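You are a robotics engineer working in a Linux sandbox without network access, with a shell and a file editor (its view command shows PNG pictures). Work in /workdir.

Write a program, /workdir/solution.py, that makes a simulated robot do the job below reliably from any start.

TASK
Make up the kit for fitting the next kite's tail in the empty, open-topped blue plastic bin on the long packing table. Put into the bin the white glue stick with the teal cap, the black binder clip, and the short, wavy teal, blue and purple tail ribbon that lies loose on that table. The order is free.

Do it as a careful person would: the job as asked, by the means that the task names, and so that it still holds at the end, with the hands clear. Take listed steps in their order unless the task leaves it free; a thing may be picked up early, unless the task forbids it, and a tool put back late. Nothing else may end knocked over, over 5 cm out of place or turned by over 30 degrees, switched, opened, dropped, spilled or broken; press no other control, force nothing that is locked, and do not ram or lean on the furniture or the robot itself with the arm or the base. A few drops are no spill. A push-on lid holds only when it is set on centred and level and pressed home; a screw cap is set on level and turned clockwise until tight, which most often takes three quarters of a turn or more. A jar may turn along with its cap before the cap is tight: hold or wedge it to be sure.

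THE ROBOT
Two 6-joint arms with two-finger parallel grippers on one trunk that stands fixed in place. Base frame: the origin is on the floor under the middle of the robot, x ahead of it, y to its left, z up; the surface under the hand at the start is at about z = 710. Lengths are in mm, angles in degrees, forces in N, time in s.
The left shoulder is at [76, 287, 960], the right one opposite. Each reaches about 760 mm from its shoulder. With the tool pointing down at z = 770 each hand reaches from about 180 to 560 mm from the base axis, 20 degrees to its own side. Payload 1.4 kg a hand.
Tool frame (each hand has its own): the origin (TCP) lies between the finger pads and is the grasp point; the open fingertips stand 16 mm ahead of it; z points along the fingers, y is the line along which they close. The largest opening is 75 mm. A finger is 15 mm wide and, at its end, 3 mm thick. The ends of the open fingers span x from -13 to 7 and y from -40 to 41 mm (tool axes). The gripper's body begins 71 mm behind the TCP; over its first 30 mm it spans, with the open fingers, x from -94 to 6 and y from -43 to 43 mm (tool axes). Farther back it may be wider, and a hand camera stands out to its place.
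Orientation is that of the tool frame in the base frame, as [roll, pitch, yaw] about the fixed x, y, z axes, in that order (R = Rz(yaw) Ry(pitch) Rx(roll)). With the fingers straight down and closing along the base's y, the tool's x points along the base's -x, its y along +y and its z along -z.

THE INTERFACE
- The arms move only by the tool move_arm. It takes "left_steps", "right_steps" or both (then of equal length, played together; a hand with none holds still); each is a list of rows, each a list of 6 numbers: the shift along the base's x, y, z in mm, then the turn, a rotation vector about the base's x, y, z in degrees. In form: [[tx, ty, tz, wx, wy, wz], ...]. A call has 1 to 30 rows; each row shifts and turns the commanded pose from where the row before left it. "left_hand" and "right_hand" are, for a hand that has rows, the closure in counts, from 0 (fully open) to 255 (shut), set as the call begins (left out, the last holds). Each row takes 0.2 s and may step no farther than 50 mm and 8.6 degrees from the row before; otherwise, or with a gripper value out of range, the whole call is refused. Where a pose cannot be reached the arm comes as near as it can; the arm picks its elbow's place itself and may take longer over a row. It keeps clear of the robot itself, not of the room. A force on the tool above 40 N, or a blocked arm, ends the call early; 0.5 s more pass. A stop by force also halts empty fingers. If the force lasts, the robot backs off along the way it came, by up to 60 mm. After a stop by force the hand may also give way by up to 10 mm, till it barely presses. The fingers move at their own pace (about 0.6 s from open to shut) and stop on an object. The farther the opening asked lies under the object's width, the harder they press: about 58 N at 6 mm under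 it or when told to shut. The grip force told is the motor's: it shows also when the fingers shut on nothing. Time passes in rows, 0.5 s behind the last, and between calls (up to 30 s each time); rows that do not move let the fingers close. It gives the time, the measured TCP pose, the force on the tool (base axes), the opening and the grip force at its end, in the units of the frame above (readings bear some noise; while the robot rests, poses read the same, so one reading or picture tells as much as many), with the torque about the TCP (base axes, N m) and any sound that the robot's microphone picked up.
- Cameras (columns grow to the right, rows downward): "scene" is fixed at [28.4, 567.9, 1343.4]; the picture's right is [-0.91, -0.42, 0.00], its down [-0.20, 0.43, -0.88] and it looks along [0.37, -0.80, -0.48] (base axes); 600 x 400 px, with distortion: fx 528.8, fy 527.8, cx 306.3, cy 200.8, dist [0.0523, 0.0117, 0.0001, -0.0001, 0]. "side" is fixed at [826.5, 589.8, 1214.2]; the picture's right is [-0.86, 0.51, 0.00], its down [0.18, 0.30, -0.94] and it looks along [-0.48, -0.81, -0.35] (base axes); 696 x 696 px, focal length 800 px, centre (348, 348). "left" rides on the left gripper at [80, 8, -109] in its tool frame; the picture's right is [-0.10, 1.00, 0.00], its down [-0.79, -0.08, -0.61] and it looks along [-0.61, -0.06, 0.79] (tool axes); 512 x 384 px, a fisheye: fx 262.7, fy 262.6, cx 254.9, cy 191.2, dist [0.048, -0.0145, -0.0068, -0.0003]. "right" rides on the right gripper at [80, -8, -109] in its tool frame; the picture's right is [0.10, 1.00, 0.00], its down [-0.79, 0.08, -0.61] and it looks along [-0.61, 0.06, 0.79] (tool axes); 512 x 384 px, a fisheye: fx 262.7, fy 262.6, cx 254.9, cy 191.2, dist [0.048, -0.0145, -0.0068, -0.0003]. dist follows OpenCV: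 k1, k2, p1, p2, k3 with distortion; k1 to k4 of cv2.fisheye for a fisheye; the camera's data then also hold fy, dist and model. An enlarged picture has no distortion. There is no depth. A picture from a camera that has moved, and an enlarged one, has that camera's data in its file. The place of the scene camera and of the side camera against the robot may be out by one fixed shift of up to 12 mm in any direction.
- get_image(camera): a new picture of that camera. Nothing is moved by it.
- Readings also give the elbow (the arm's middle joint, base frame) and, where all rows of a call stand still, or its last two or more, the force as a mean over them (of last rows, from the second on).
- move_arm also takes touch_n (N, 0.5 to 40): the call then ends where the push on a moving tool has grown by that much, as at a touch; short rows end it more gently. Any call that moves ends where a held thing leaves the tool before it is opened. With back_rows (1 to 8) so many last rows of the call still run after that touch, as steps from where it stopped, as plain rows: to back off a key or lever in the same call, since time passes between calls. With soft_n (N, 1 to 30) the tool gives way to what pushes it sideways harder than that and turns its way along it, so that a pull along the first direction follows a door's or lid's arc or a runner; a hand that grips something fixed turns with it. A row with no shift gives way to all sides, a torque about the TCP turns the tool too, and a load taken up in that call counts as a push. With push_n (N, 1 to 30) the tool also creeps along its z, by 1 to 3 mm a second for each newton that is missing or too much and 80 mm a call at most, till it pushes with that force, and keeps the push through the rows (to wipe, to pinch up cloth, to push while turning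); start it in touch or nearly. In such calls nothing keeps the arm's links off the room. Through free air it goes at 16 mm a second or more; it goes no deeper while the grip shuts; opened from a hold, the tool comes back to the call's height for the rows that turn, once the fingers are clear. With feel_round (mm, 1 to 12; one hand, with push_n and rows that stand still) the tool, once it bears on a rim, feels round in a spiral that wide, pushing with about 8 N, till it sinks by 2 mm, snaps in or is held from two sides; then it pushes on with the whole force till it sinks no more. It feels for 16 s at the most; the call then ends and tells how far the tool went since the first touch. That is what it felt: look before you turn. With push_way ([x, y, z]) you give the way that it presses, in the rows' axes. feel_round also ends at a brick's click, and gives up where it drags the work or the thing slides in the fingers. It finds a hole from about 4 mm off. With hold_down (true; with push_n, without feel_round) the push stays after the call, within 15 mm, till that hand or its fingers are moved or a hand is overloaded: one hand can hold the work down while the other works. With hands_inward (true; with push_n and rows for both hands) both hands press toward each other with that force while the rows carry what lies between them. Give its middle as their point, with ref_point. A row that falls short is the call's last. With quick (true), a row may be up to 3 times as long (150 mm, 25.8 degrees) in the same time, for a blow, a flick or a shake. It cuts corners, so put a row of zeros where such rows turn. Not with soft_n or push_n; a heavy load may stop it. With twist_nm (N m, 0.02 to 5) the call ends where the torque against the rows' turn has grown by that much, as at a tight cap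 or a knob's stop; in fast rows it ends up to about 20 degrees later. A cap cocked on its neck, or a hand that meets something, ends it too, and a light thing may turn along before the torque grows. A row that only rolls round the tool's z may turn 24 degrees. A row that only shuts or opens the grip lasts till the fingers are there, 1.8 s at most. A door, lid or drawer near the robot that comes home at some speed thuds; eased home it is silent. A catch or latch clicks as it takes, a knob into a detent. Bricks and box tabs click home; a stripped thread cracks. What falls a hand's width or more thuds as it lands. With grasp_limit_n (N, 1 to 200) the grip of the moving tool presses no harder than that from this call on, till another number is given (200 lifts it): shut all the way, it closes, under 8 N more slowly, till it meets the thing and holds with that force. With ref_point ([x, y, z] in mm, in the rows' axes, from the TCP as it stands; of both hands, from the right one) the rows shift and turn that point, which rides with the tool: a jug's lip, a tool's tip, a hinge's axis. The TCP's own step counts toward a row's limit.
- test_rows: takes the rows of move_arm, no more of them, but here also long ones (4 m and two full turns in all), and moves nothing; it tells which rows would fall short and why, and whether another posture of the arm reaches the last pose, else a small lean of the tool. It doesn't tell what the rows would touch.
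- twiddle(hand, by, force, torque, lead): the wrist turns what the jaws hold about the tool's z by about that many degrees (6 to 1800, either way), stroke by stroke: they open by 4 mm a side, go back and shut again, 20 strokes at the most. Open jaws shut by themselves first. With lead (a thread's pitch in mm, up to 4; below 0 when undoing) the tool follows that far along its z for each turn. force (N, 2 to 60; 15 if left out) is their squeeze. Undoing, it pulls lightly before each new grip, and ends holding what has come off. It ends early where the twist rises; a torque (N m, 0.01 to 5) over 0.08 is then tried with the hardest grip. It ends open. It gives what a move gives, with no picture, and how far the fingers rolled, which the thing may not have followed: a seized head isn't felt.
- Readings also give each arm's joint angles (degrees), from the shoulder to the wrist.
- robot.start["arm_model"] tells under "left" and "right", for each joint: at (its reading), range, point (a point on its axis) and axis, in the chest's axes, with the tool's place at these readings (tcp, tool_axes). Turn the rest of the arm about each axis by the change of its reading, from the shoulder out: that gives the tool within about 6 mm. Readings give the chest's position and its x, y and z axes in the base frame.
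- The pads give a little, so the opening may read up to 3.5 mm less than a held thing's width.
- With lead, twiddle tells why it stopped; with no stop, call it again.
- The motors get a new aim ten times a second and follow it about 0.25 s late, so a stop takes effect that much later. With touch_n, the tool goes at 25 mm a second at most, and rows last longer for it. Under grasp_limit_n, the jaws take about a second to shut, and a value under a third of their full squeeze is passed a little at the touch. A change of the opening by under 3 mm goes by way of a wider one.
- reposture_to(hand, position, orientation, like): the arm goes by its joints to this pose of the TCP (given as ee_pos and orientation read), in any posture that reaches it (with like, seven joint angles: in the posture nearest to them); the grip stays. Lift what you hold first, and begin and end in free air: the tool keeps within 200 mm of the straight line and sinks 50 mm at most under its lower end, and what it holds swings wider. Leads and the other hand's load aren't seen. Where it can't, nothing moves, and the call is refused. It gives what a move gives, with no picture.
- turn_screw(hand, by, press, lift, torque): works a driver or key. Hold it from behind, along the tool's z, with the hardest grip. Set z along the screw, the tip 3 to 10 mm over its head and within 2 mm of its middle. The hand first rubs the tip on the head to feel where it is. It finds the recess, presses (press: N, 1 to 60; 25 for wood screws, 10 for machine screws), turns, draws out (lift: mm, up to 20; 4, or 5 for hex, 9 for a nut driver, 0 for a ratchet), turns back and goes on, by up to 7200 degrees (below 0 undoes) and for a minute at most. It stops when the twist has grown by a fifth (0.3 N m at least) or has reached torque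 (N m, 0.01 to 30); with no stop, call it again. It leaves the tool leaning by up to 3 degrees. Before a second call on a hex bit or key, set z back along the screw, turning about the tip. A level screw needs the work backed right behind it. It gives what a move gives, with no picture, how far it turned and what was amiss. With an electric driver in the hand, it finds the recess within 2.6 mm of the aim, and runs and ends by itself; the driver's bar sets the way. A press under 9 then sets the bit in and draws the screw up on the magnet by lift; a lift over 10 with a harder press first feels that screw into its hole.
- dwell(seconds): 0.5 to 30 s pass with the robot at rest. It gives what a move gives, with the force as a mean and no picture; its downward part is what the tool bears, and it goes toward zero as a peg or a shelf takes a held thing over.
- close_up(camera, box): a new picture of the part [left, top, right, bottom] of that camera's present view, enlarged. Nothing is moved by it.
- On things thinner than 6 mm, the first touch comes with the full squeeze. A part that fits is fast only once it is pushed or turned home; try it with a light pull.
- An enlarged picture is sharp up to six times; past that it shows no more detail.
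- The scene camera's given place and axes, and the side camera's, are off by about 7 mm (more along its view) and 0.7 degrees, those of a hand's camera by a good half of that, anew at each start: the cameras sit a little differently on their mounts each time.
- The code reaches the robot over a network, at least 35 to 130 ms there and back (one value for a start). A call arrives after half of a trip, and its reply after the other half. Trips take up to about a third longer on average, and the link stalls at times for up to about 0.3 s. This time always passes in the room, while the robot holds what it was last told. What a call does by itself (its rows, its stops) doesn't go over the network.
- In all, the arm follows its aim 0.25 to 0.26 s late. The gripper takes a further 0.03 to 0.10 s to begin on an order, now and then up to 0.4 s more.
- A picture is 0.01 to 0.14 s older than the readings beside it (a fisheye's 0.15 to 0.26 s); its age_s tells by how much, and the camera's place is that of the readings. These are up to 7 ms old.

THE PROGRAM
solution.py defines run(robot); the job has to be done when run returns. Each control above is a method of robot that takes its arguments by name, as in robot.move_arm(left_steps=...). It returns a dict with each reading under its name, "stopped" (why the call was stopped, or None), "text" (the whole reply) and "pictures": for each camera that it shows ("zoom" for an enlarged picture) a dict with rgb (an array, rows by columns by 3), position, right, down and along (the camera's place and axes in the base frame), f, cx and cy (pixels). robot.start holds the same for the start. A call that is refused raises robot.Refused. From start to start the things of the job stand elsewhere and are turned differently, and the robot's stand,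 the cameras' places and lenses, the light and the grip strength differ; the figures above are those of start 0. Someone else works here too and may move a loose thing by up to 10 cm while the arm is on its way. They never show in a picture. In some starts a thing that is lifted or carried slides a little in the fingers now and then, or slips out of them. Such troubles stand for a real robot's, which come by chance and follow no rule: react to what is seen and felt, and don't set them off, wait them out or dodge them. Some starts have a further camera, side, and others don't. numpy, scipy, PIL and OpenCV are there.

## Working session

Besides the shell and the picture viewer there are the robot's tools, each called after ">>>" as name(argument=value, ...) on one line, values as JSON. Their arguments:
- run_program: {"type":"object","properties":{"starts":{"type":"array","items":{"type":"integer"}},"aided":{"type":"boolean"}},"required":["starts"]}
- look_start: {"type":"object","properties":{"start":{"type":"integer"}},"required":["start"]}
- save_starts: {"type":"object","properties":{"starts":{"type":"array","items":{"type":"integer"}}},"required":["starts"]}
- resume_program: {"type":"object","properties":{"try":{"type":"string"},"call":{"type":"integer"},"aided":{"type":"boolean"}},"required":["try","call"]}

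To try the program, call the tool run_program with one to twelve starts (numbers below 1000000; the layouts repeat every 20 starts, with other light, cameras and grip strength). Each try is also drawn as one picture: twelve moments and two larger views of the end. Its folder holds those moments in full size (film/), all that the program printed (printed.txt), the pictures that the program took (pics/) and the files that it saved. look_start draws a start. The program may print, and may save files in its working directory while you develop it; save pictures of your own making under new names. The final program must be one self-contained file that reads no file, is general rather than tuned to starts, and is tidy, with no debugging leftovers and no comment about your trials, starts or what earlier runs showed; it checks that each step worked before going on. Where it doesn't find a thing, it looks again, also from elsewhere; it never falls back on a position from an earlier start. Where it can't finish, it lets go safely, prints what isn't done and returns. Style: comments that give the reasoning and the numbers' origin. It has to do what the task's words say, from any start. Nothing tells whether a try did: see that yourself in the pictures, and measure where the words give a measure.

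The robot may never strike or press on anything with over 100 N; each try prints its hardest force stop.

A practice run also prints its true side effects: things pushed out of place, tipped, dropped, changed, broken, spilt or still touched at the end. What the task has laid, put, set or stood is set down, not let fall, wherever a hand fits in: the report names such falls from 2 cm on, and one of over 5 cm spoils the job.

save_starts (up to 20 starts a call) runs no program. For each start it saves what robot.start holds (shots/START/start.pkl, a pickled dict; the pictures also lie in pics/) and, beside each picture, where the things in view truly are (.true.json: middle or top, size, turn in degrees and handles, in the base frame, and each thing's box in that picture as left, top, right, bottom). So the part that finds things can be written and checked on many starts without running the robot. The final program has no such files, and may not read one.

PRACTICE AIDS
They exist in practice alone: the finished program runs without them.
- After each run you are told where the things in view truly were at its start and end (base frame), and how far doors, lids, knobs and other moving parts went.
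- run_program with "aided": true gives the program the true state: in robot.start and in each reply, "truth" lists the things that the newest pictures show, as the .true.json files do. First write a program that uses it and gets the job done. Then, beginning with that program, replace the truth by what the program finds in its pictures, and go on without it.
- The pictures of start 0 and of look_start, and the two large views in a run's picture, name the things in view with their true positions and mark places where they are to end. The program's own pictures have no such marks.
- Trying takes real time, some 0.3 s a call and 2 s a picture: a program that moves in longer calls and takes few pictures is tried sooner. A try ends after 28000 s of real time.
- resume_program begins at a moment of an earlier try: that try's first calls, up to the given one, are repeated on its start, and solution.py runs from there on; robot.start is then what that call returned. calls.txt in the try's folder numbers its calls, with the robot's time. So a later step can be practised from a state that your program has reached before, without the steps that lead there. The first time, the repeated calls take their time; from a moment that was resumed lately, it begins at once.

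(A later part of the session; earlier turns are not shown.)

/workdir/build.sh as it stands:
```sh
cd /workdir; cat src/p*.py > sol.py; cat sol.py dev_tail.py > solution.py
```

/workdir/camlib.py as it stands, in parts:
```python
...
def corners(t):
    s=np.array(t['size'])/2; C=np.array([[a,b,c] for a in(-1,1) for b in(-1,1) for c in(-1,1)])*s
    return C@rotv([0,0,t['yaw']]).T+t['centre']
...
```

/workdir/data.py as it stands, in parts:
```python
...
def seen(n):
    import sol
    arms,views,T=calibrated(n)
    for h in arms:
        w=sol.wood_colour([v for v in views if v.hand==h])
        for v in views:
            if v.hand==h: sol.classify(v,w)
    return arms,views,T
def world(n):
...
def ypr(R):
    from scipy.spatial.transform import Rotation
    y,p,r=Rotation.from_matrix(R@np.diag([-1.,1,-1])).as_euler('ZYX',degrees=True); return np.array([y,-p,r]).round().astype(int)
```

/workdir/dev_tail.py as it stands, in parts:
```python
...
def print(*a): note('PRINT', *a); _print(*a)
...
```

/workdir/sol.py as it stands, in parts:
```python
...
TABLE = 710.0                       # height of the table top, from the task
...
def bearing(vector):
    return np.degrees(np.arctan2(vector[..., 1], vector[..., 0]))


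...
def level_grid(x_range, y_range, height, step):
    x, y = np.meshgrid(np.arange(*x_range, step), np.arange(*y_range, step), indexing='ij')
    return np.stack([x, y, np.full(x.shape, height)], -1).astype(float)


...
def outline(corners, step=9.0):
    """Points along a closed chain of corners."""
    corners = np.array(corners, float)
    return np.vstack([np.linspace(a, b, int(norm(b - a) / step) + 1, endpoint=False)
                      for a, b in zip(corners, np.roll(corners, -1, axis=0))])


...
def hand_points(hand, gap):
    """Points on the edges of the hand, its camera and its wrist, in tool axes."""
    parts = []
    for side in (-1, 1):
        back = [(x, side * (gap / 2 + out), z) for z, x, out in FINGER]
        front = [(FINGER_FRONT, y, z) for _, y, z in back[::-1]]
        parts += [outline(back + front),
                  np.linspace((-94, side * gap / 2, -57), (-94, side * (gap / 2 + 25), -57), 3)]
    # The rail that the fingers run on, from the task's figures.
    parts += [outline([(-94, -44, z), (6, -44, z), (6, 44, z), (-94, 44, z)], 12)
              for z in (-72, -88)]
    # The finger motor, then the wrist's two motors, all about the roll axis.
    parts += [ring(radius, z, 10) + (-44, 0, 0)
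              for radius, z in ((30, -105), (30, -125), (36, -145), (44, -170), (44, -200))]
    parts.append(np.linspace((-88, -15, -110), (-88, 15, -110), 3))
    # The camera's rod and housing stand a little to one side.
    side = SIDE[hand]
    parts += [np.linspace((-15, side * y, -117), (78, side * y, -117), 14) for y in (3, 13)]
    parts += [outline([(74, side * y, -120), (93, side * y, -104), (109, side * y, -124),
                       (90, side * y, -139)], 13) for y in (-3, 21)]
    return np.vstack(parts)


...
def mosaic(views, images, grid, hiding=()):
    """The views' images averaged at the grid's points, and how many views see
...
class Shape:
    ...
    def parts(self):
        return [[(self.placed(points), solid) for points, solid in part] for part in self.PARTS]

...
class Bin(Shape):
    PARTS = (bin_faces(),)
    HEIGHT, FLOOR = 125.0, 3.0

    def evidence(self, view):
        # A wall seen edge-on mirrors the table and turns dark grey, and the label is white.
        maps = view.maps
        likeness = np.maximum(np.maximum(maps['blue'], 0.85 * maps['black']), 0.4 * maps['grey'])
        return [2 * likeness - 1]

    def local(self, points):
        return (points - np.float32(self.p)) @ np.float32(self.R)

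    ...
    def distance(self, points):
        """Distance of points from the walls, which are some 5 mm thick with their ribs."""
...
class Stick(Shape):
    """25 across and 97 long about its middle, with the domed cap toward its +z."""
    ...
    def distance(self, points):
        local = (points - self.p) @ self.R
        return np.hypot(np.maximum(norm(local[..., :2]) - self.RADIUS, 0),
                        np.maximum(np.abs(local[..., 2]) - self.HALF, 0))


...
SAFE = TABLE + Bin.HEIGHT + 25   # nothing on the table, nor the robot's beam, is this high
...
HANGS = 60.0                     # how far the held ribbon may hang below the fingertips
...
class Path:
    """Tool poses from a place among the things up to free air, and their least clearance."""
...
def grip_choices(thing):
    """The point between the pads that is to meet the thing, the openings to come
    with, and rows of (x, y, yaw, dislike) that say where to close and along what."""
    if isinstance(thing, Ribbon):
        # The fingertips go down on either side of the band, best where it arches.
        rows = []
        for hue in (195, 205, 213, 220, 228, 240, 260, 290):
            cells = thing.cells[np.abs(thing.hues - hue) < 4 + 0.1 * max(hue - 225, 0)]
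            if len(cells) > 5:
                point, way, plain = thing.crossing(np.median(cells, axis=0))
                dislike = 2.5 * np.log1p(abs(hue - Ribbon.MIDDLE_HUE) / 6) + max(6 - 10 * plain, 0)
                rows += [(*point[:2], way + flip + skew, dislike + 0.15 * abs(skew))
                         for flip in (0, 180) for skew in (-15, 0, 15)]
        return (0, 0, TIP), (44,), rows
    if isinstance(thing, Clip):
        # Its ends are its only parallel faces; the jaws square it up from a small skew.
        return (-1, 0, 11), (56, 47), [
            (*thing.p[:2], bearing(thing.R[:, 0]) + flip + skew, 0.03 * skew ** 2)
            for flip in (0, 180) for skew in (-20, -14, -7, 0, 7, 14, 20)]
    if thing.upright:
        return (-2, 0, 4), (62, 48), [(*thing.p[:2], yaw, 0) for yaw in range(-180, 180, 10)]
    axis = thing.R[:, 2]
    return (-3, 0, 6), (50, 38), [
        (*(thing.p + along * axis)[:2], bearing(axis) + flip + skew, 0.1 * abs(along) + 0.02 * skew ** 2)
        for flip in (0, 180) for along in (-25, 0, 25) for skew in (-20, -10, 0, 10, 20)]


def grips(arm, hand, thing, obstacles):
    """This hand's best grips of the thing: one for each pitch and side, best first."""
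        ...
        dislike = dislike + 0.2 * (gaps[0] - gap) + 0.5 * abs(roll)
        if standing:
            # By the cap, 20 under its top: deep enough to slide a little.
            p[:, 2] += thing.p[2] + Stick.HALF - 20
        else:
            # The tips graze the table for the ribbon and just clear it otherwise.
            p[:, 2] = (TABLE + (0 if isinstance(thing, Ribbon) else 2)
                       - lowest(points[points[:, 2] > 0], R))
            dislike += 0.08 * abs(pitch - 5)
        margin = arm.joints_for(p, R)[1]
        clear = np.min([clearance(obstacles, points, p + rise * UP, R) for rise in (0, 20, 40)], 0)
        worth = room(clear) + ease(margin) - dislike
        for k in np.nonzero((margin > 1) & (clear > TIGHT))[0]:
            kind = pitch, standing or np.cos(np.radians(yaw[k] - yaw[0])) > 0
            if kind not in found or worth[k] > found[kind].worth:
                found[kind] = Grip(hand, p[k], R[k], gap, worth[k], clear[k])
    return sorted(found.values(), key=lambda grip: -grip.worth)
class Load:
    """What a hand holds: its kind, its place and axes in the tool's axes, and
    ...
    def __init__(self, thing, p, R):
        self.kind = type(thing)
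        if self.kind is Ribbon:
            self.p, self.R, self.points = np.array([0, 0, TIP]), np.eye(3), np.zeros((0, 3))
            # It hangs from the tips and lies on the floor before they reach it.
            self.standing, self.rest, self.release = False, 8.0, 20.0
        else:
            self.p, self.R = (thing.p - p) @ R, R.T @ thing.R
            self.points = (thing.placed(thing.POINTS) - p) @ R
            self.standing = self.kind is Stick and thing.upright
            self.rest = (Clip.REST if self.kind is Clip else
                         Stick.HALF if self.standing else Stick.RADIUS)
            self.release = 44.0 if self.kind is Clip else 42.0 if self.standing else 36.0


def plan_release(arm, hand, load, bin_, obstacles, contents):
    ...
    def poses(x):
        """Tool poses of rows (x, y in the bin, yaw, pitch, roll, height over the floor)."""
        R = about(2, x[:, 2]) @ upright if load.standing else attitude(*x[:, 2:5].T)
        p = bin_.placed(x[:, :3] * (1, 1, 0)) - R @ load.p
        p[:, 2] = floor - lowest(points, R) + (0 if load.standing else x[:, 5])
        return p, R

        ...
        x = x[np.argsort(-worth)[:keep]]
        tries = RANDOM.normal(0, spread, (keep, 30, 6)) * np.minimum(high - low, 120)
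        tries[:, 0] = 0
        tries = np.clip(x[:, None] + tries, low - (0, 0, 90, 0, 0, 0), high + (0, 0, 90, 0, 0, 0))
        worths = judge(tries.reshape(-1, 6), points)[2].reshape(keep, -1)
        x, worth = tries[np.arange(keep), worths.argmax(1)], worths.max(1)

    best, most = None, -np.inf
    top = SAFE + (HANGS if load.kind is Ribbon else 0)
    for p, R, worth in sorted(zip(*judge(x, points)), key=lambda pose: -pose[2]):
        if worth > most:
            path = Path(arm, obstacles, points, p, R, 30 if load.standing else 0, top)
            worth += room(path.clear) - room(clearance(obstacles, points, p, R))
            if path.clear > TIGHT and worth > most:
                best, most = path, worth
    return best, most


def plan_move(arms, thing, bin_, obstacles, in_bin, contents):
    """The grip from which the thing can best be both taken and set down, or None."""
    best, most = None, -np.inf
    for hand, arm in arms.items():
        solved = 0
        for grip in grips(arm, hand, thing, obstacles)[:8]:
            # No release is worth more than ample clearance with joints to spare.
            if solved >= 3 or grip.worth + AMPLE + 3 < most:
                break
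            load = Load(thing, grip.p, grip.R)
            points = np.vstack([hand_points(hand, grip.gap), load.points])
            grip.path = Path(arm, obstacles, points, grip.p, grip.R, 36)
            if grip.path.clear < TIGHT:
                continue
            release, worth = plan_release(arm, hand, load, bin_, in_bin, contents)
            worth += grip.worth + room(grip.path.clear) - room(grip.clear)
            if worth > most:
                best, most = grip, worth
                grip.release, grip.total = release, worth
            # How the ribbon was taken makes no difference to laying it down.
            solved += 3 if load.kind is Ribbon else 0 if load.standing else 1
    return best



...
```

View /workdir/view/s.png

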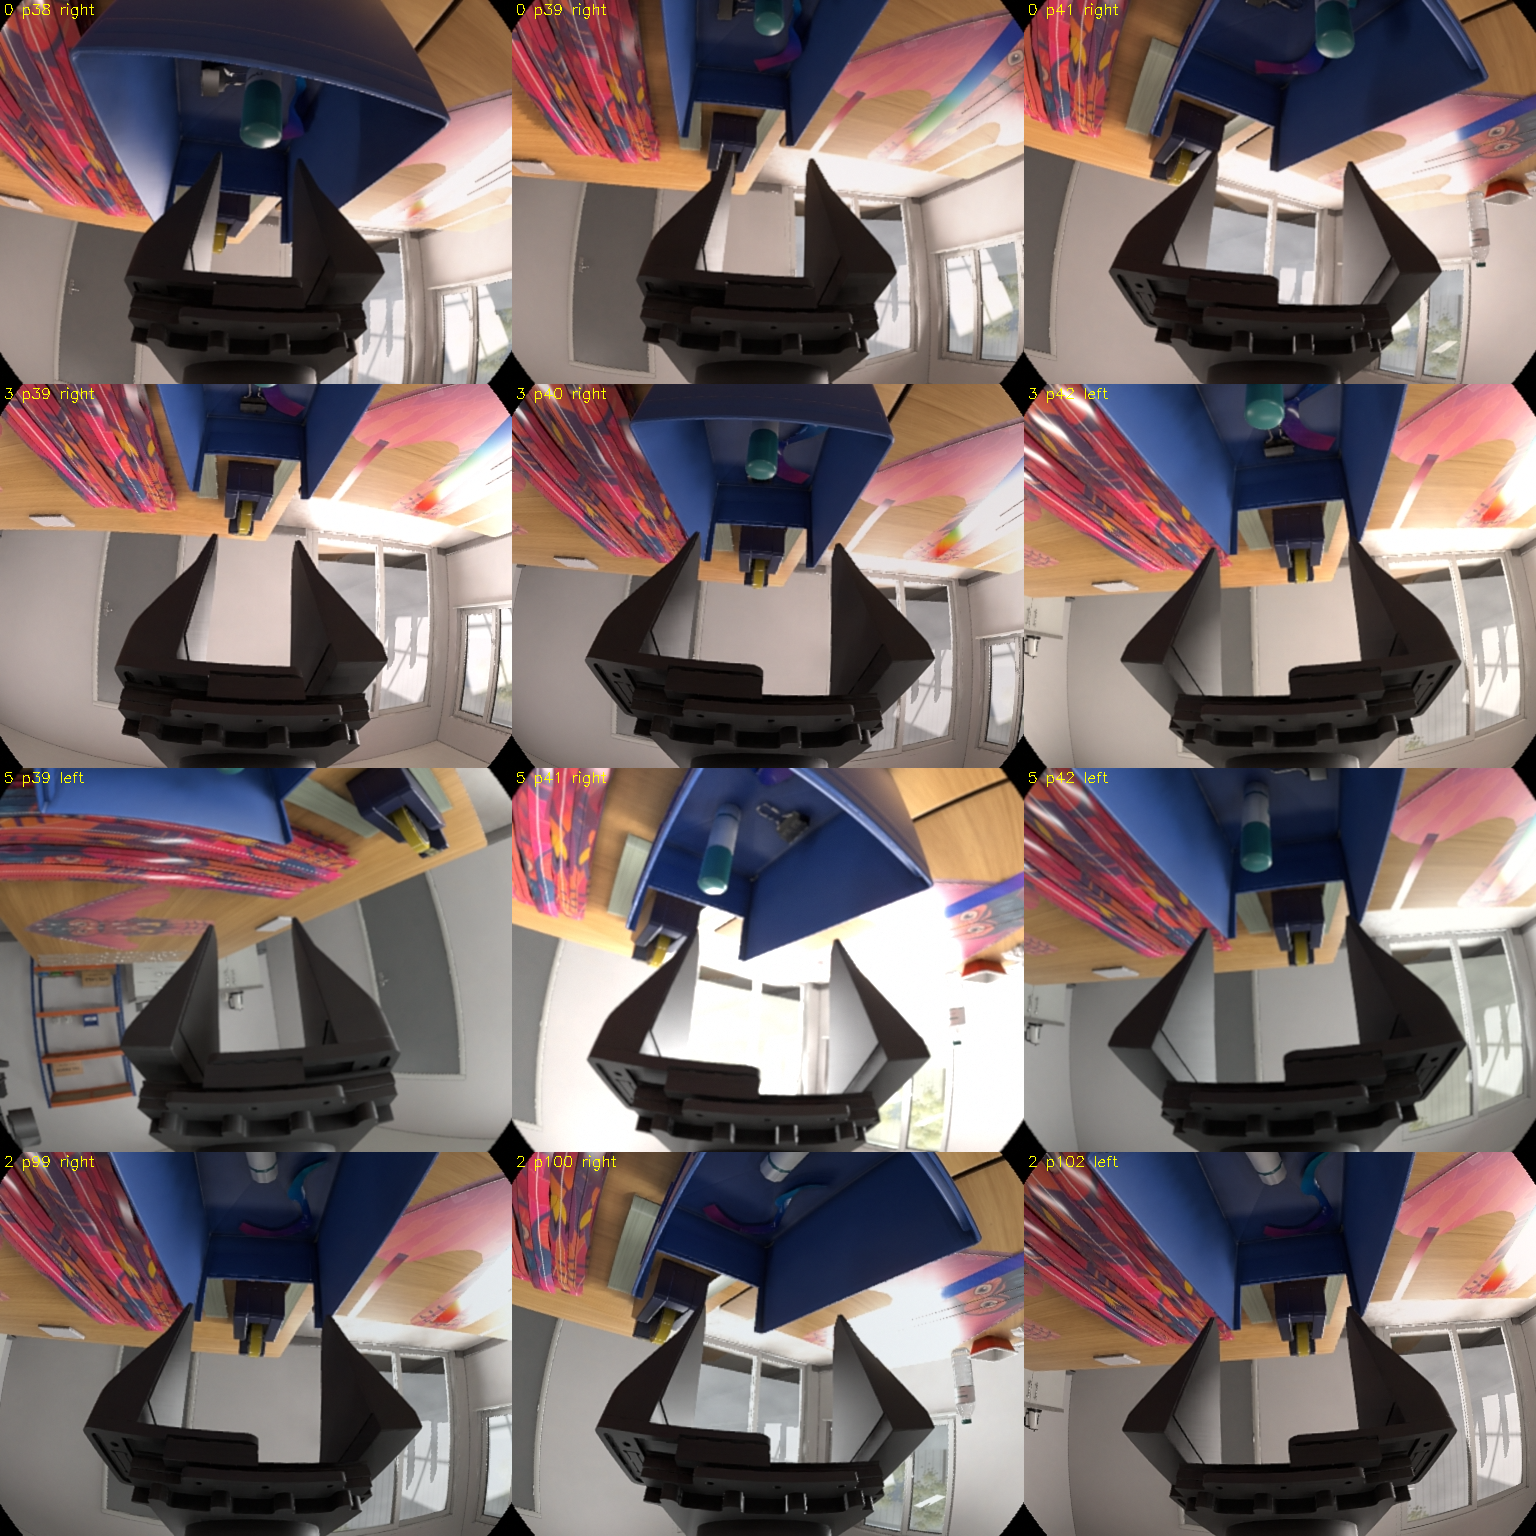

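```bash
cd /workdir && python3 - <<'E'
s=open('src/p2_hand.py').read()
s=s.replace('''        parts += [outline(back + front),
                  np.linspace((-94, side * gap / 2, -57), (-94, side * (gap / 2 + 25), -57), 3)]
''','''        parts += [outline(back + front),
                  np.linspace((-94, side * gap / 2, -57), (-94, side * (gap / 2 + 25), -57), 3)]
        parts += [np.linspace(a, b, int((b[0] - a[0]) / 17) + 2)[1:-1]
                  for a, b in zip(back[1:4], front[::-1][1:4])]
''')
s=s.replace('''              for z in (-72, -88)]
''','''              for z in (-72, -88)]
    # Its face is dotted so closely that the stick's top can't pass between the dots.
    parts.append(np.array(list(product(np.linspace(-77, -11, 5), (-26, -9, 9, 26), [-71]))))
''')
s=s.replace('"""Points on the edges of the hand','"""Points on the hand')
open('src/p2_hand.py','w').write(s)
s=open('src/p4_see.py').read()
s=s.replace("HEIGHT, FLOOR = 125.0, 3.0","HEIGHT, FLOOR = 125.0, 5.0")
open('src/p4_see.py','w').write(s)
s=open('src/p5_plan.py').read()
s=s.replace('''        # Its ends are its only parallel faces; the jaws square it up from a small skew.
        return (-1, 0, 11), (56, 47), [
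            (*thing.p[:2], bearing(thing.R[:, 0]) + flip + skew, 0.03 * skew ** 2)
            for flip in (0, 180) for skew in (-20, -14, -7, 0, 7, 14, 20)]''','''        # Its ends are its only parallel faces. Taken askew, it is held by two corners.
        return (-1, 0, 11), (56, 47), [
            (*thing.p[:2], bearing(thing.R[:, 0]) + flip + skew, 0.04 * skew ** 2)
            for flip in (0, 180) for skew in (-20, -12, -6, 0, 6, 12, 20)]''')
s=s.replace("dislike += 0.08 * abs(pitch - 5)","dislike += 0.08 * abs(pitch - 5) + 0.5 * max(pitch - 25, 0)")
s=s.replace("grip.path = Path(arm, obstacles, points, grip.p, grip.R, 36)","grip.path = Path(arm, obstacles, points, grip.p, grip.R, 36, load.top)")
s=s.replace("    top = SAFE + (HANGS if load.kind is Ribbon else 0)\n","").replace("30 if load.standing else 0, top)","30 if load.standing else 0, load.top)")
s=s.replace("        self.kind = type(thing)\n","        self.kind = type(thing)\n        self.top = SAFE + (HANGS if self.kind is Ribbon else 0)\n")
open('src/p5_plan.py','w').write(s)
E
sh build.sh; cat > t13.py <<'E'
from data import *
from sol import *
import time,sys
np.set_printoptions(precision=0,suppress=True,linewidth=220)
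def desc(t,g,b):
    if g is None: return f' {t.NAME[:4]} NONE',None
    p,R=g.release.poses[0]; L=Load(t,g.p,g.R); m=p+R@L.p
    return f' {t.NAME[:4]} {g.hand[0]}{ypr(g.R)} c{g.path.clear:.0f} w{g.worth:.0f}/{g.total:.0f} @{b.local(m)[:2]} c{g.release.clear:.0f} f{m[2]-715-L.rest:.0f} |',m
for n in map(int,sys.argv[1:]):
    arms,b,s,c,r,k=world(n); line=f'{n} bin {b.p[:2]}\n  A'
    for t,obs in ((c,[s,r]),(r,[s])):
        g=plan_move(arms,t,b,[b,Beam,k]+obs,[b,Beam]+obs[:1],[]); line+=desc(t,g,b)[0]
    line+='\n  B'
    g=plan_move(arms,s,b,[b,Beam,k,c,r],[b,Beam],[(b.p+(30,0,0),130)]); d,m=desc(s,g,b); line+=d
    if g:
        s2=Stick(m,np.eye(3))
        for t,obs in ((c,[s2,r]),(r,[s2])):
            g=plan_move(arms,t,b,[b,Beam,k]+obs,[b,Beam,s2],[]); line+=desc(t,g,b)[0]
    print(line,flush=True)
E
cat par.sh; python3 -c "
from sol import *
print(len(hand_points('left',40)))"; time sh par.sh t13.py
```

```text
OMP_NUM_THREADS=1 python $1 100 101 102 103 104 105 106 107 108 109 >o1.txt 2>&1 & OMP_NUM_THREADS=1 python $1 110 111 112 113 114 115 116 117 118 119 > o2.txt 2>&1; wait; cat o1.txt o2.txt
297
100 bin [602.  -3.]
  A bind r[-60  20   0] c30 w23/40 @[ -4. -40.] c17 f11 | ribb l[67  0  0] c21 w21/38 @[ 8. 42.] c17 f12 |
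  B glue r[-50  20   0] c41 w24/27 @[-64.  -6.] c17 f0 | bind l[-60  10   0] c30 w24/35 @[ 65. -31.] c10 f7 | ribb l[-126    0    0] c36 w24/25 @[17. -4.] c15 f27 |
101 bin [ 610. -103.]
  A bind r[56 30 -8] c19 w13/31 @[79. 25.] c17 f10 | ribb r[59  0  0] c23 w21/40 @[-48.   1.] c20 f13 |
  B glue r[-60  10   0] c70 w24/31 @[-72.  -8.] c17 f0 | bind r[56 30 -8] c19 w13/28 @[ 30. -11.] c15 f13 | ribb r[59  0  0] c23 w21/37 @[ 23. -17.] c14 f8 |
102 bin [540. -10.]
  A bind NONE ribb r[68  0  0] c21 w21/42 @[-61.  10.] c20 f5 |
  B glue l[-160   10    0] c9 w24/20 @[-69.   4.] c20 f0 | bind r[  7 -20   0] c22 w22/41 @[ 47. -42.] c17 f10 | ribb l[-131    0    0] c35 w24/40 @[12. 10.] c15 f11 |
103 bin [600.  36.]
  A bind l[ 4 10  0] c24 w24/36 @[-1. 13.] c12 f12 | ribb l[-130    0    0] c26 w24/41 @[ 8. 44.] c17 f10 |
  B glue l[-130   20    0] c61 w24/29 @[-61.   3.] c20 f0 | bind l[ 4 10  0] c24 w24/34 @[45. 14.] c10 f15 | ribb l[-130    0    0] c33 w24/27 @[41. 22.] c13 f17 |
104 bin [665. -22.]
  A bind r[-10   0   0] c20 w20/23 @[  9. -33.] c10 f19 | ribb r[-72   0   0] c22 w19/25 @[  6. -29.] c11 f17 |
  B glue r[-50  35   0] c38 w24/19 @[-50.  -6.] c16 f0 | bind NONE ribb NONE
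105 bin [597.  40.]
  A bind l[47  0  0] c20 w24/41 @[-17.  42.] c15 f5 | ribb l[-131    0    0] c32 w24/42 @[-13.  39.] c17 f2 |
  B glue l[-130   20    0] c43 w24/29 @[-61.   3.] c20 f0 | bind l[47  0  0] c20 w24/38 @[ 68. -15.] c10 f5 | ribb l[-131    0    0] c32 w24/32 @[25.  1.] c14 f19 |
106 bin [550. -28.]
  A bind l[-95   0   0] c33 w24/42 @[13. 43.] c17 f10 | ribb r[63  0  0] c18 w20/40 @[-51.   0.] c21 f7 |
  B glue r[-50  10   0] c33 w24/33 @[-69.  -2.] c20 f0 | bind l[-95   0   0] c34 w24/39 @[40. 27.] c14 f14 | ribb l[-131    0    0] c34 w24/39 @[23.  7.] c15 f14 |
107 bin [611. -60.]
  A bind r[67 10 -8] c20 w16/35 @[  8. -37.] c16 f6 | ribb r[82  0  0] c20 w20/37 @[ 21. -38.] c16 f10 |
  B glue r[-50  20   0] c48 w24/29 @[-61.  -2.] c20 f0 | bind r[67 20 -8] c20 w17/32 @[ 61. -42.] c14 f12 | ribb r[82  0  0] c31 w20/25 @[36. -9.] c11 f16 |
108 bin [603. -45.]
  A bind r[39 10  0] c21 w22/45 @[11. -3.] c20 f3 | ribb r[61 10  0] c20 w21/46 @[-2. -0.] c21 f-0 |
  B glue r[-50  20   0] c35 w24/37 @[78. -4.] c20 f0 | bind r[45  0  0] c45 w24/43 @[  2. -14.] c19 f14 | ribb r[61 10  0] c20 w21/42 @[-4. -8.] c19 f9 |
109 bin [605.  50.]
  A bind l[-160    0    0] c39 w24/38 @[ 71. -11.] c10 f4 | ribb l[ 79 -10   0] c26 w20/37 @[-55.  -8.] c20 f13 |
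  B glue l[-130   20    0] c28 w24/29 @[-61.   2.] c20 f0 | bind l[-160    0    0] c39 w24/37 @[ 65. -18.] c10 f6 | ribb l[-129    0    0] c33 w24/31 @[22.  2.] c10 f14 |
110 bin [511.  25.]
  A bind l[-108    0    0] c19 w23/46 @[-54.  10.] c20 f3 | ribb r[80 20  0] c16 w16/40 @[-13.  18.] c21 f-0 |
  B glue r[-50   0   0] c31 w24/30 @[ 67. -37.] c19 f0 | bind l[-108    0    0] c19 w23/46 @[-79.   4.] c20 f2 | ribb l[-133  -10    0] c23 w23/47 @[-84.  11.] c20 f-1 |
111 bin [550. -59.]
  A bind l[-107    0    8] c17 w14/31 @[14. 44.] c16 f12 | ribb r[48  0  0] c28 w22/43 @[-62.   9.] c20 f0 |
  B glue r[-50   0   0] c22 w24/34 @[-72.  -5.] c20 f0 | bind l[-107    0    8] c17 w14/27 @[49. 42.] c12 f14 | ribb r[49  0  0] c28 w24/41 @[ 17. -23.] c14 f2 |
112 bin [599.  -9.]
  A bind l[-144    0    8] c9 w0/17 @[ 7. 41.] c16 f13 | ribb r[66  0  0] c20 w21/39 @[ -5. -41.] c16 f4 |
  B glue r[-50  20   0] c21 w24/29 @[-61.  -1.] c20 f0 | bind l[-144    0    8] c9 w0/12 @[ 68. -31.] c10 f14 | ribb l[-129    0    0] c35 w24/23 @[-32.   3.] c7 f16 |
113 bin [651. -25.]
  A bind r[91 20  0] c23 w21/30 @[  9. -36.] c16 f21 | ribb r[-82 -20   0] c24 w16/30 @[  4. -42.] c17 f15 |
  B glue r[-50  28   0] c34 w24/23 @[-56.  -4.] c18 f0 | bind r[97 10  0] c38 w24/17 @[-27.   1.] c11 f31 | ribb NONE
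114 bin [568. -25.]
  A bind r[ 17 -20   0] c18 w17/32 @[-55.  15.] c19 f15 | ribb r[63  0  0] c17 w18/38 @[-60.   3.] c20 f7 |
  B glue r[-50  10   0] c45 w24/33 @[-69.   4.] c20 f0 | bind r[ 11 -10  -8] c21 w17/32 @[ 36. -16.] c15 f14 | ribb r[84  0  0] c32 w20/36 @[ 19. -11.] c15 f10 |
115 bin [651. -67.]
  A bind r[ 4 45  0] c15 w3/15 @[73. 11.] c11 f13 | ribb r[65  0  0] c20 w21/37 @[  9. -44.] c15 f7 |
  B glue r[-60  28   0] c24 w24/25 @[-53.   1.] c20 f0 | bind NONE ribb r[65  0  0] c20 w21/20 @[-22.  -3.] c10 f24 |
116 bin [539. -27.]
  A bind r[83 10  0] c30 w24/46 @[ 4. -7.] c20 f4 | ribb r[107 -10   0] c24 w19/43 @[-1. -1.] c20 f-3 |
  B glue r[-60  10   0] c10 w24/27 @[79. -2.] c20 f0 | bind r[83 10  0] c30 w24/46 @[-5.  4.] c20 f7 | ribb l[-130  -20    0] c24 w22/44 @[3. 4.] c19 f2 |
117 bin [661. -57.]
  A bind r[-82  10   0] c26 w24/36 @[  3. -43.] c15 f17 | ribb r[84  0  0] c31 w20/31 @[ -2. -29.] c14 f15 |
  B glue r[-50  28   0] c73 w24/23 @[-57.  -5.] c17 f0 | bind NONE ribb NONE
118 bin [609. -28.]
  A bind r[ 57 -10   8] c9 w-1/17 @[ 12. -41.] c17 f11 | ribb r[45 10  0] c26 w24/41 @[  5. -44.] c17 f6 |
  B glue r[-50  20   0] c21 w24/28 @[-62.  -4.] c19 f0 | bind r[69 20  0] c22 w23/32 @[62. 34.] c9 f7 | ribb r[45 10  0] c25 w24/25 @[-27.  -3.] c12 f23 |
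119 bin [601.  32.]
  A bind l[ 7 30  0] c22 w20/38 @[ 75. -26.] c16 f9 | ribb l[-133    0    0] c28 w24/41 @[16. 39.] c15 f5 |
  B glue l[-140   20    0] c41 w24/29 @[-61.   1.] c20 f0 | bind l[ 7 30  0] c22 w20/33 @[76. -4.] c12 f14 | ribb l[-133    0    0] c33 w24/30 @[23.  5.] c10 f16 |
real	8m30.989s
user	15m41.449s
sys	0m7.349s
```

```bash
cd /workdir && cat > t18.py <<'E'
from data import *
from sol import *
np.set_printoptions(precision=0,suppress=True,linewidth=220)
ims=[]
for n in (112,115,118,111):
    arms,b,s,c,r,k=world(n); _,views,T=seen(n)
    grid=level_grid((c.p[0]-110,c.p[0]+110),(c.p[1]-110,c.p[1]+110),TABLE+15,0.5)
    im=mosaic(views,[v.balanced for v in views],grid)[0]; im=np.clip(im*1.2,0,255).astype(np.uint8)
    d=k.distance(grid); im[(d>0)&(d<2.6)]=(0,255,0); d=c.distance(grid-(0,0,8)); im[(d>0)&(d<0.7)]=255; d=s.distance(grid); im[(d>0)&(d<0.7)]=255
    ims.append(im[::-1,::-1,::-1].copy())
    for h in arms:
        print(n,h,[(ypr(g.R).tolist(),g.gap,round(float(g.clear)),round(float(g.worth))) for g in grips(arms[h],h,c,[b,Beam,k,s,r])[:4]])
cv2.imwrite('view/s.png',np.hstack(ims))
E
python3 t18.py
```

```text
112 right [([28, 30, 8], 47, 6, -24), ([28, 38, -8], 56, 6, -28)]
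112 left [([-144, 0, 8], 56, 9, 0), ([-152, -10, 8], 47, 8, -16), ([28, 38, -8], 56, 6, -28), ([28, 45, -8], 56, 6, -31)]
115 right [([4, 45, 0], 47, 15, 3), ([4, 38, 8], 56, 11, 0)]
115 left [([4, 45, 0], 47, 15, 3), ([10, 38, -8], 56, 9, -9), ([-162, -20, 8], 56, 10, -11), ([-162, -28, 8], 47, 5, -26)]
118 right [([57, -10, 8], 47, 9, -1)]
118 left [([63, -20, 0], 47, 7, 1), ([57, -10, 8], 47, 9, -1), ([57, -28, -8], 47, 8, -6), ([-99, -20, -8], 47, 7, -9)]
111 right [([85, 10, -8], 47, 15, 7), ([85, 20, -8], 47, 15, 6), ([85, 0, -8], 47, 14, 6), ([85, -10, -8], 47, 14, 5)]
111 left [([-107, 0, 8], 47, 17, 14), ([-107, 10, 8], 47, 14, 11), ([-113, -10, 8], 56, 13, 10), ([-101, 20, 8], 47, 13, 9)]
```

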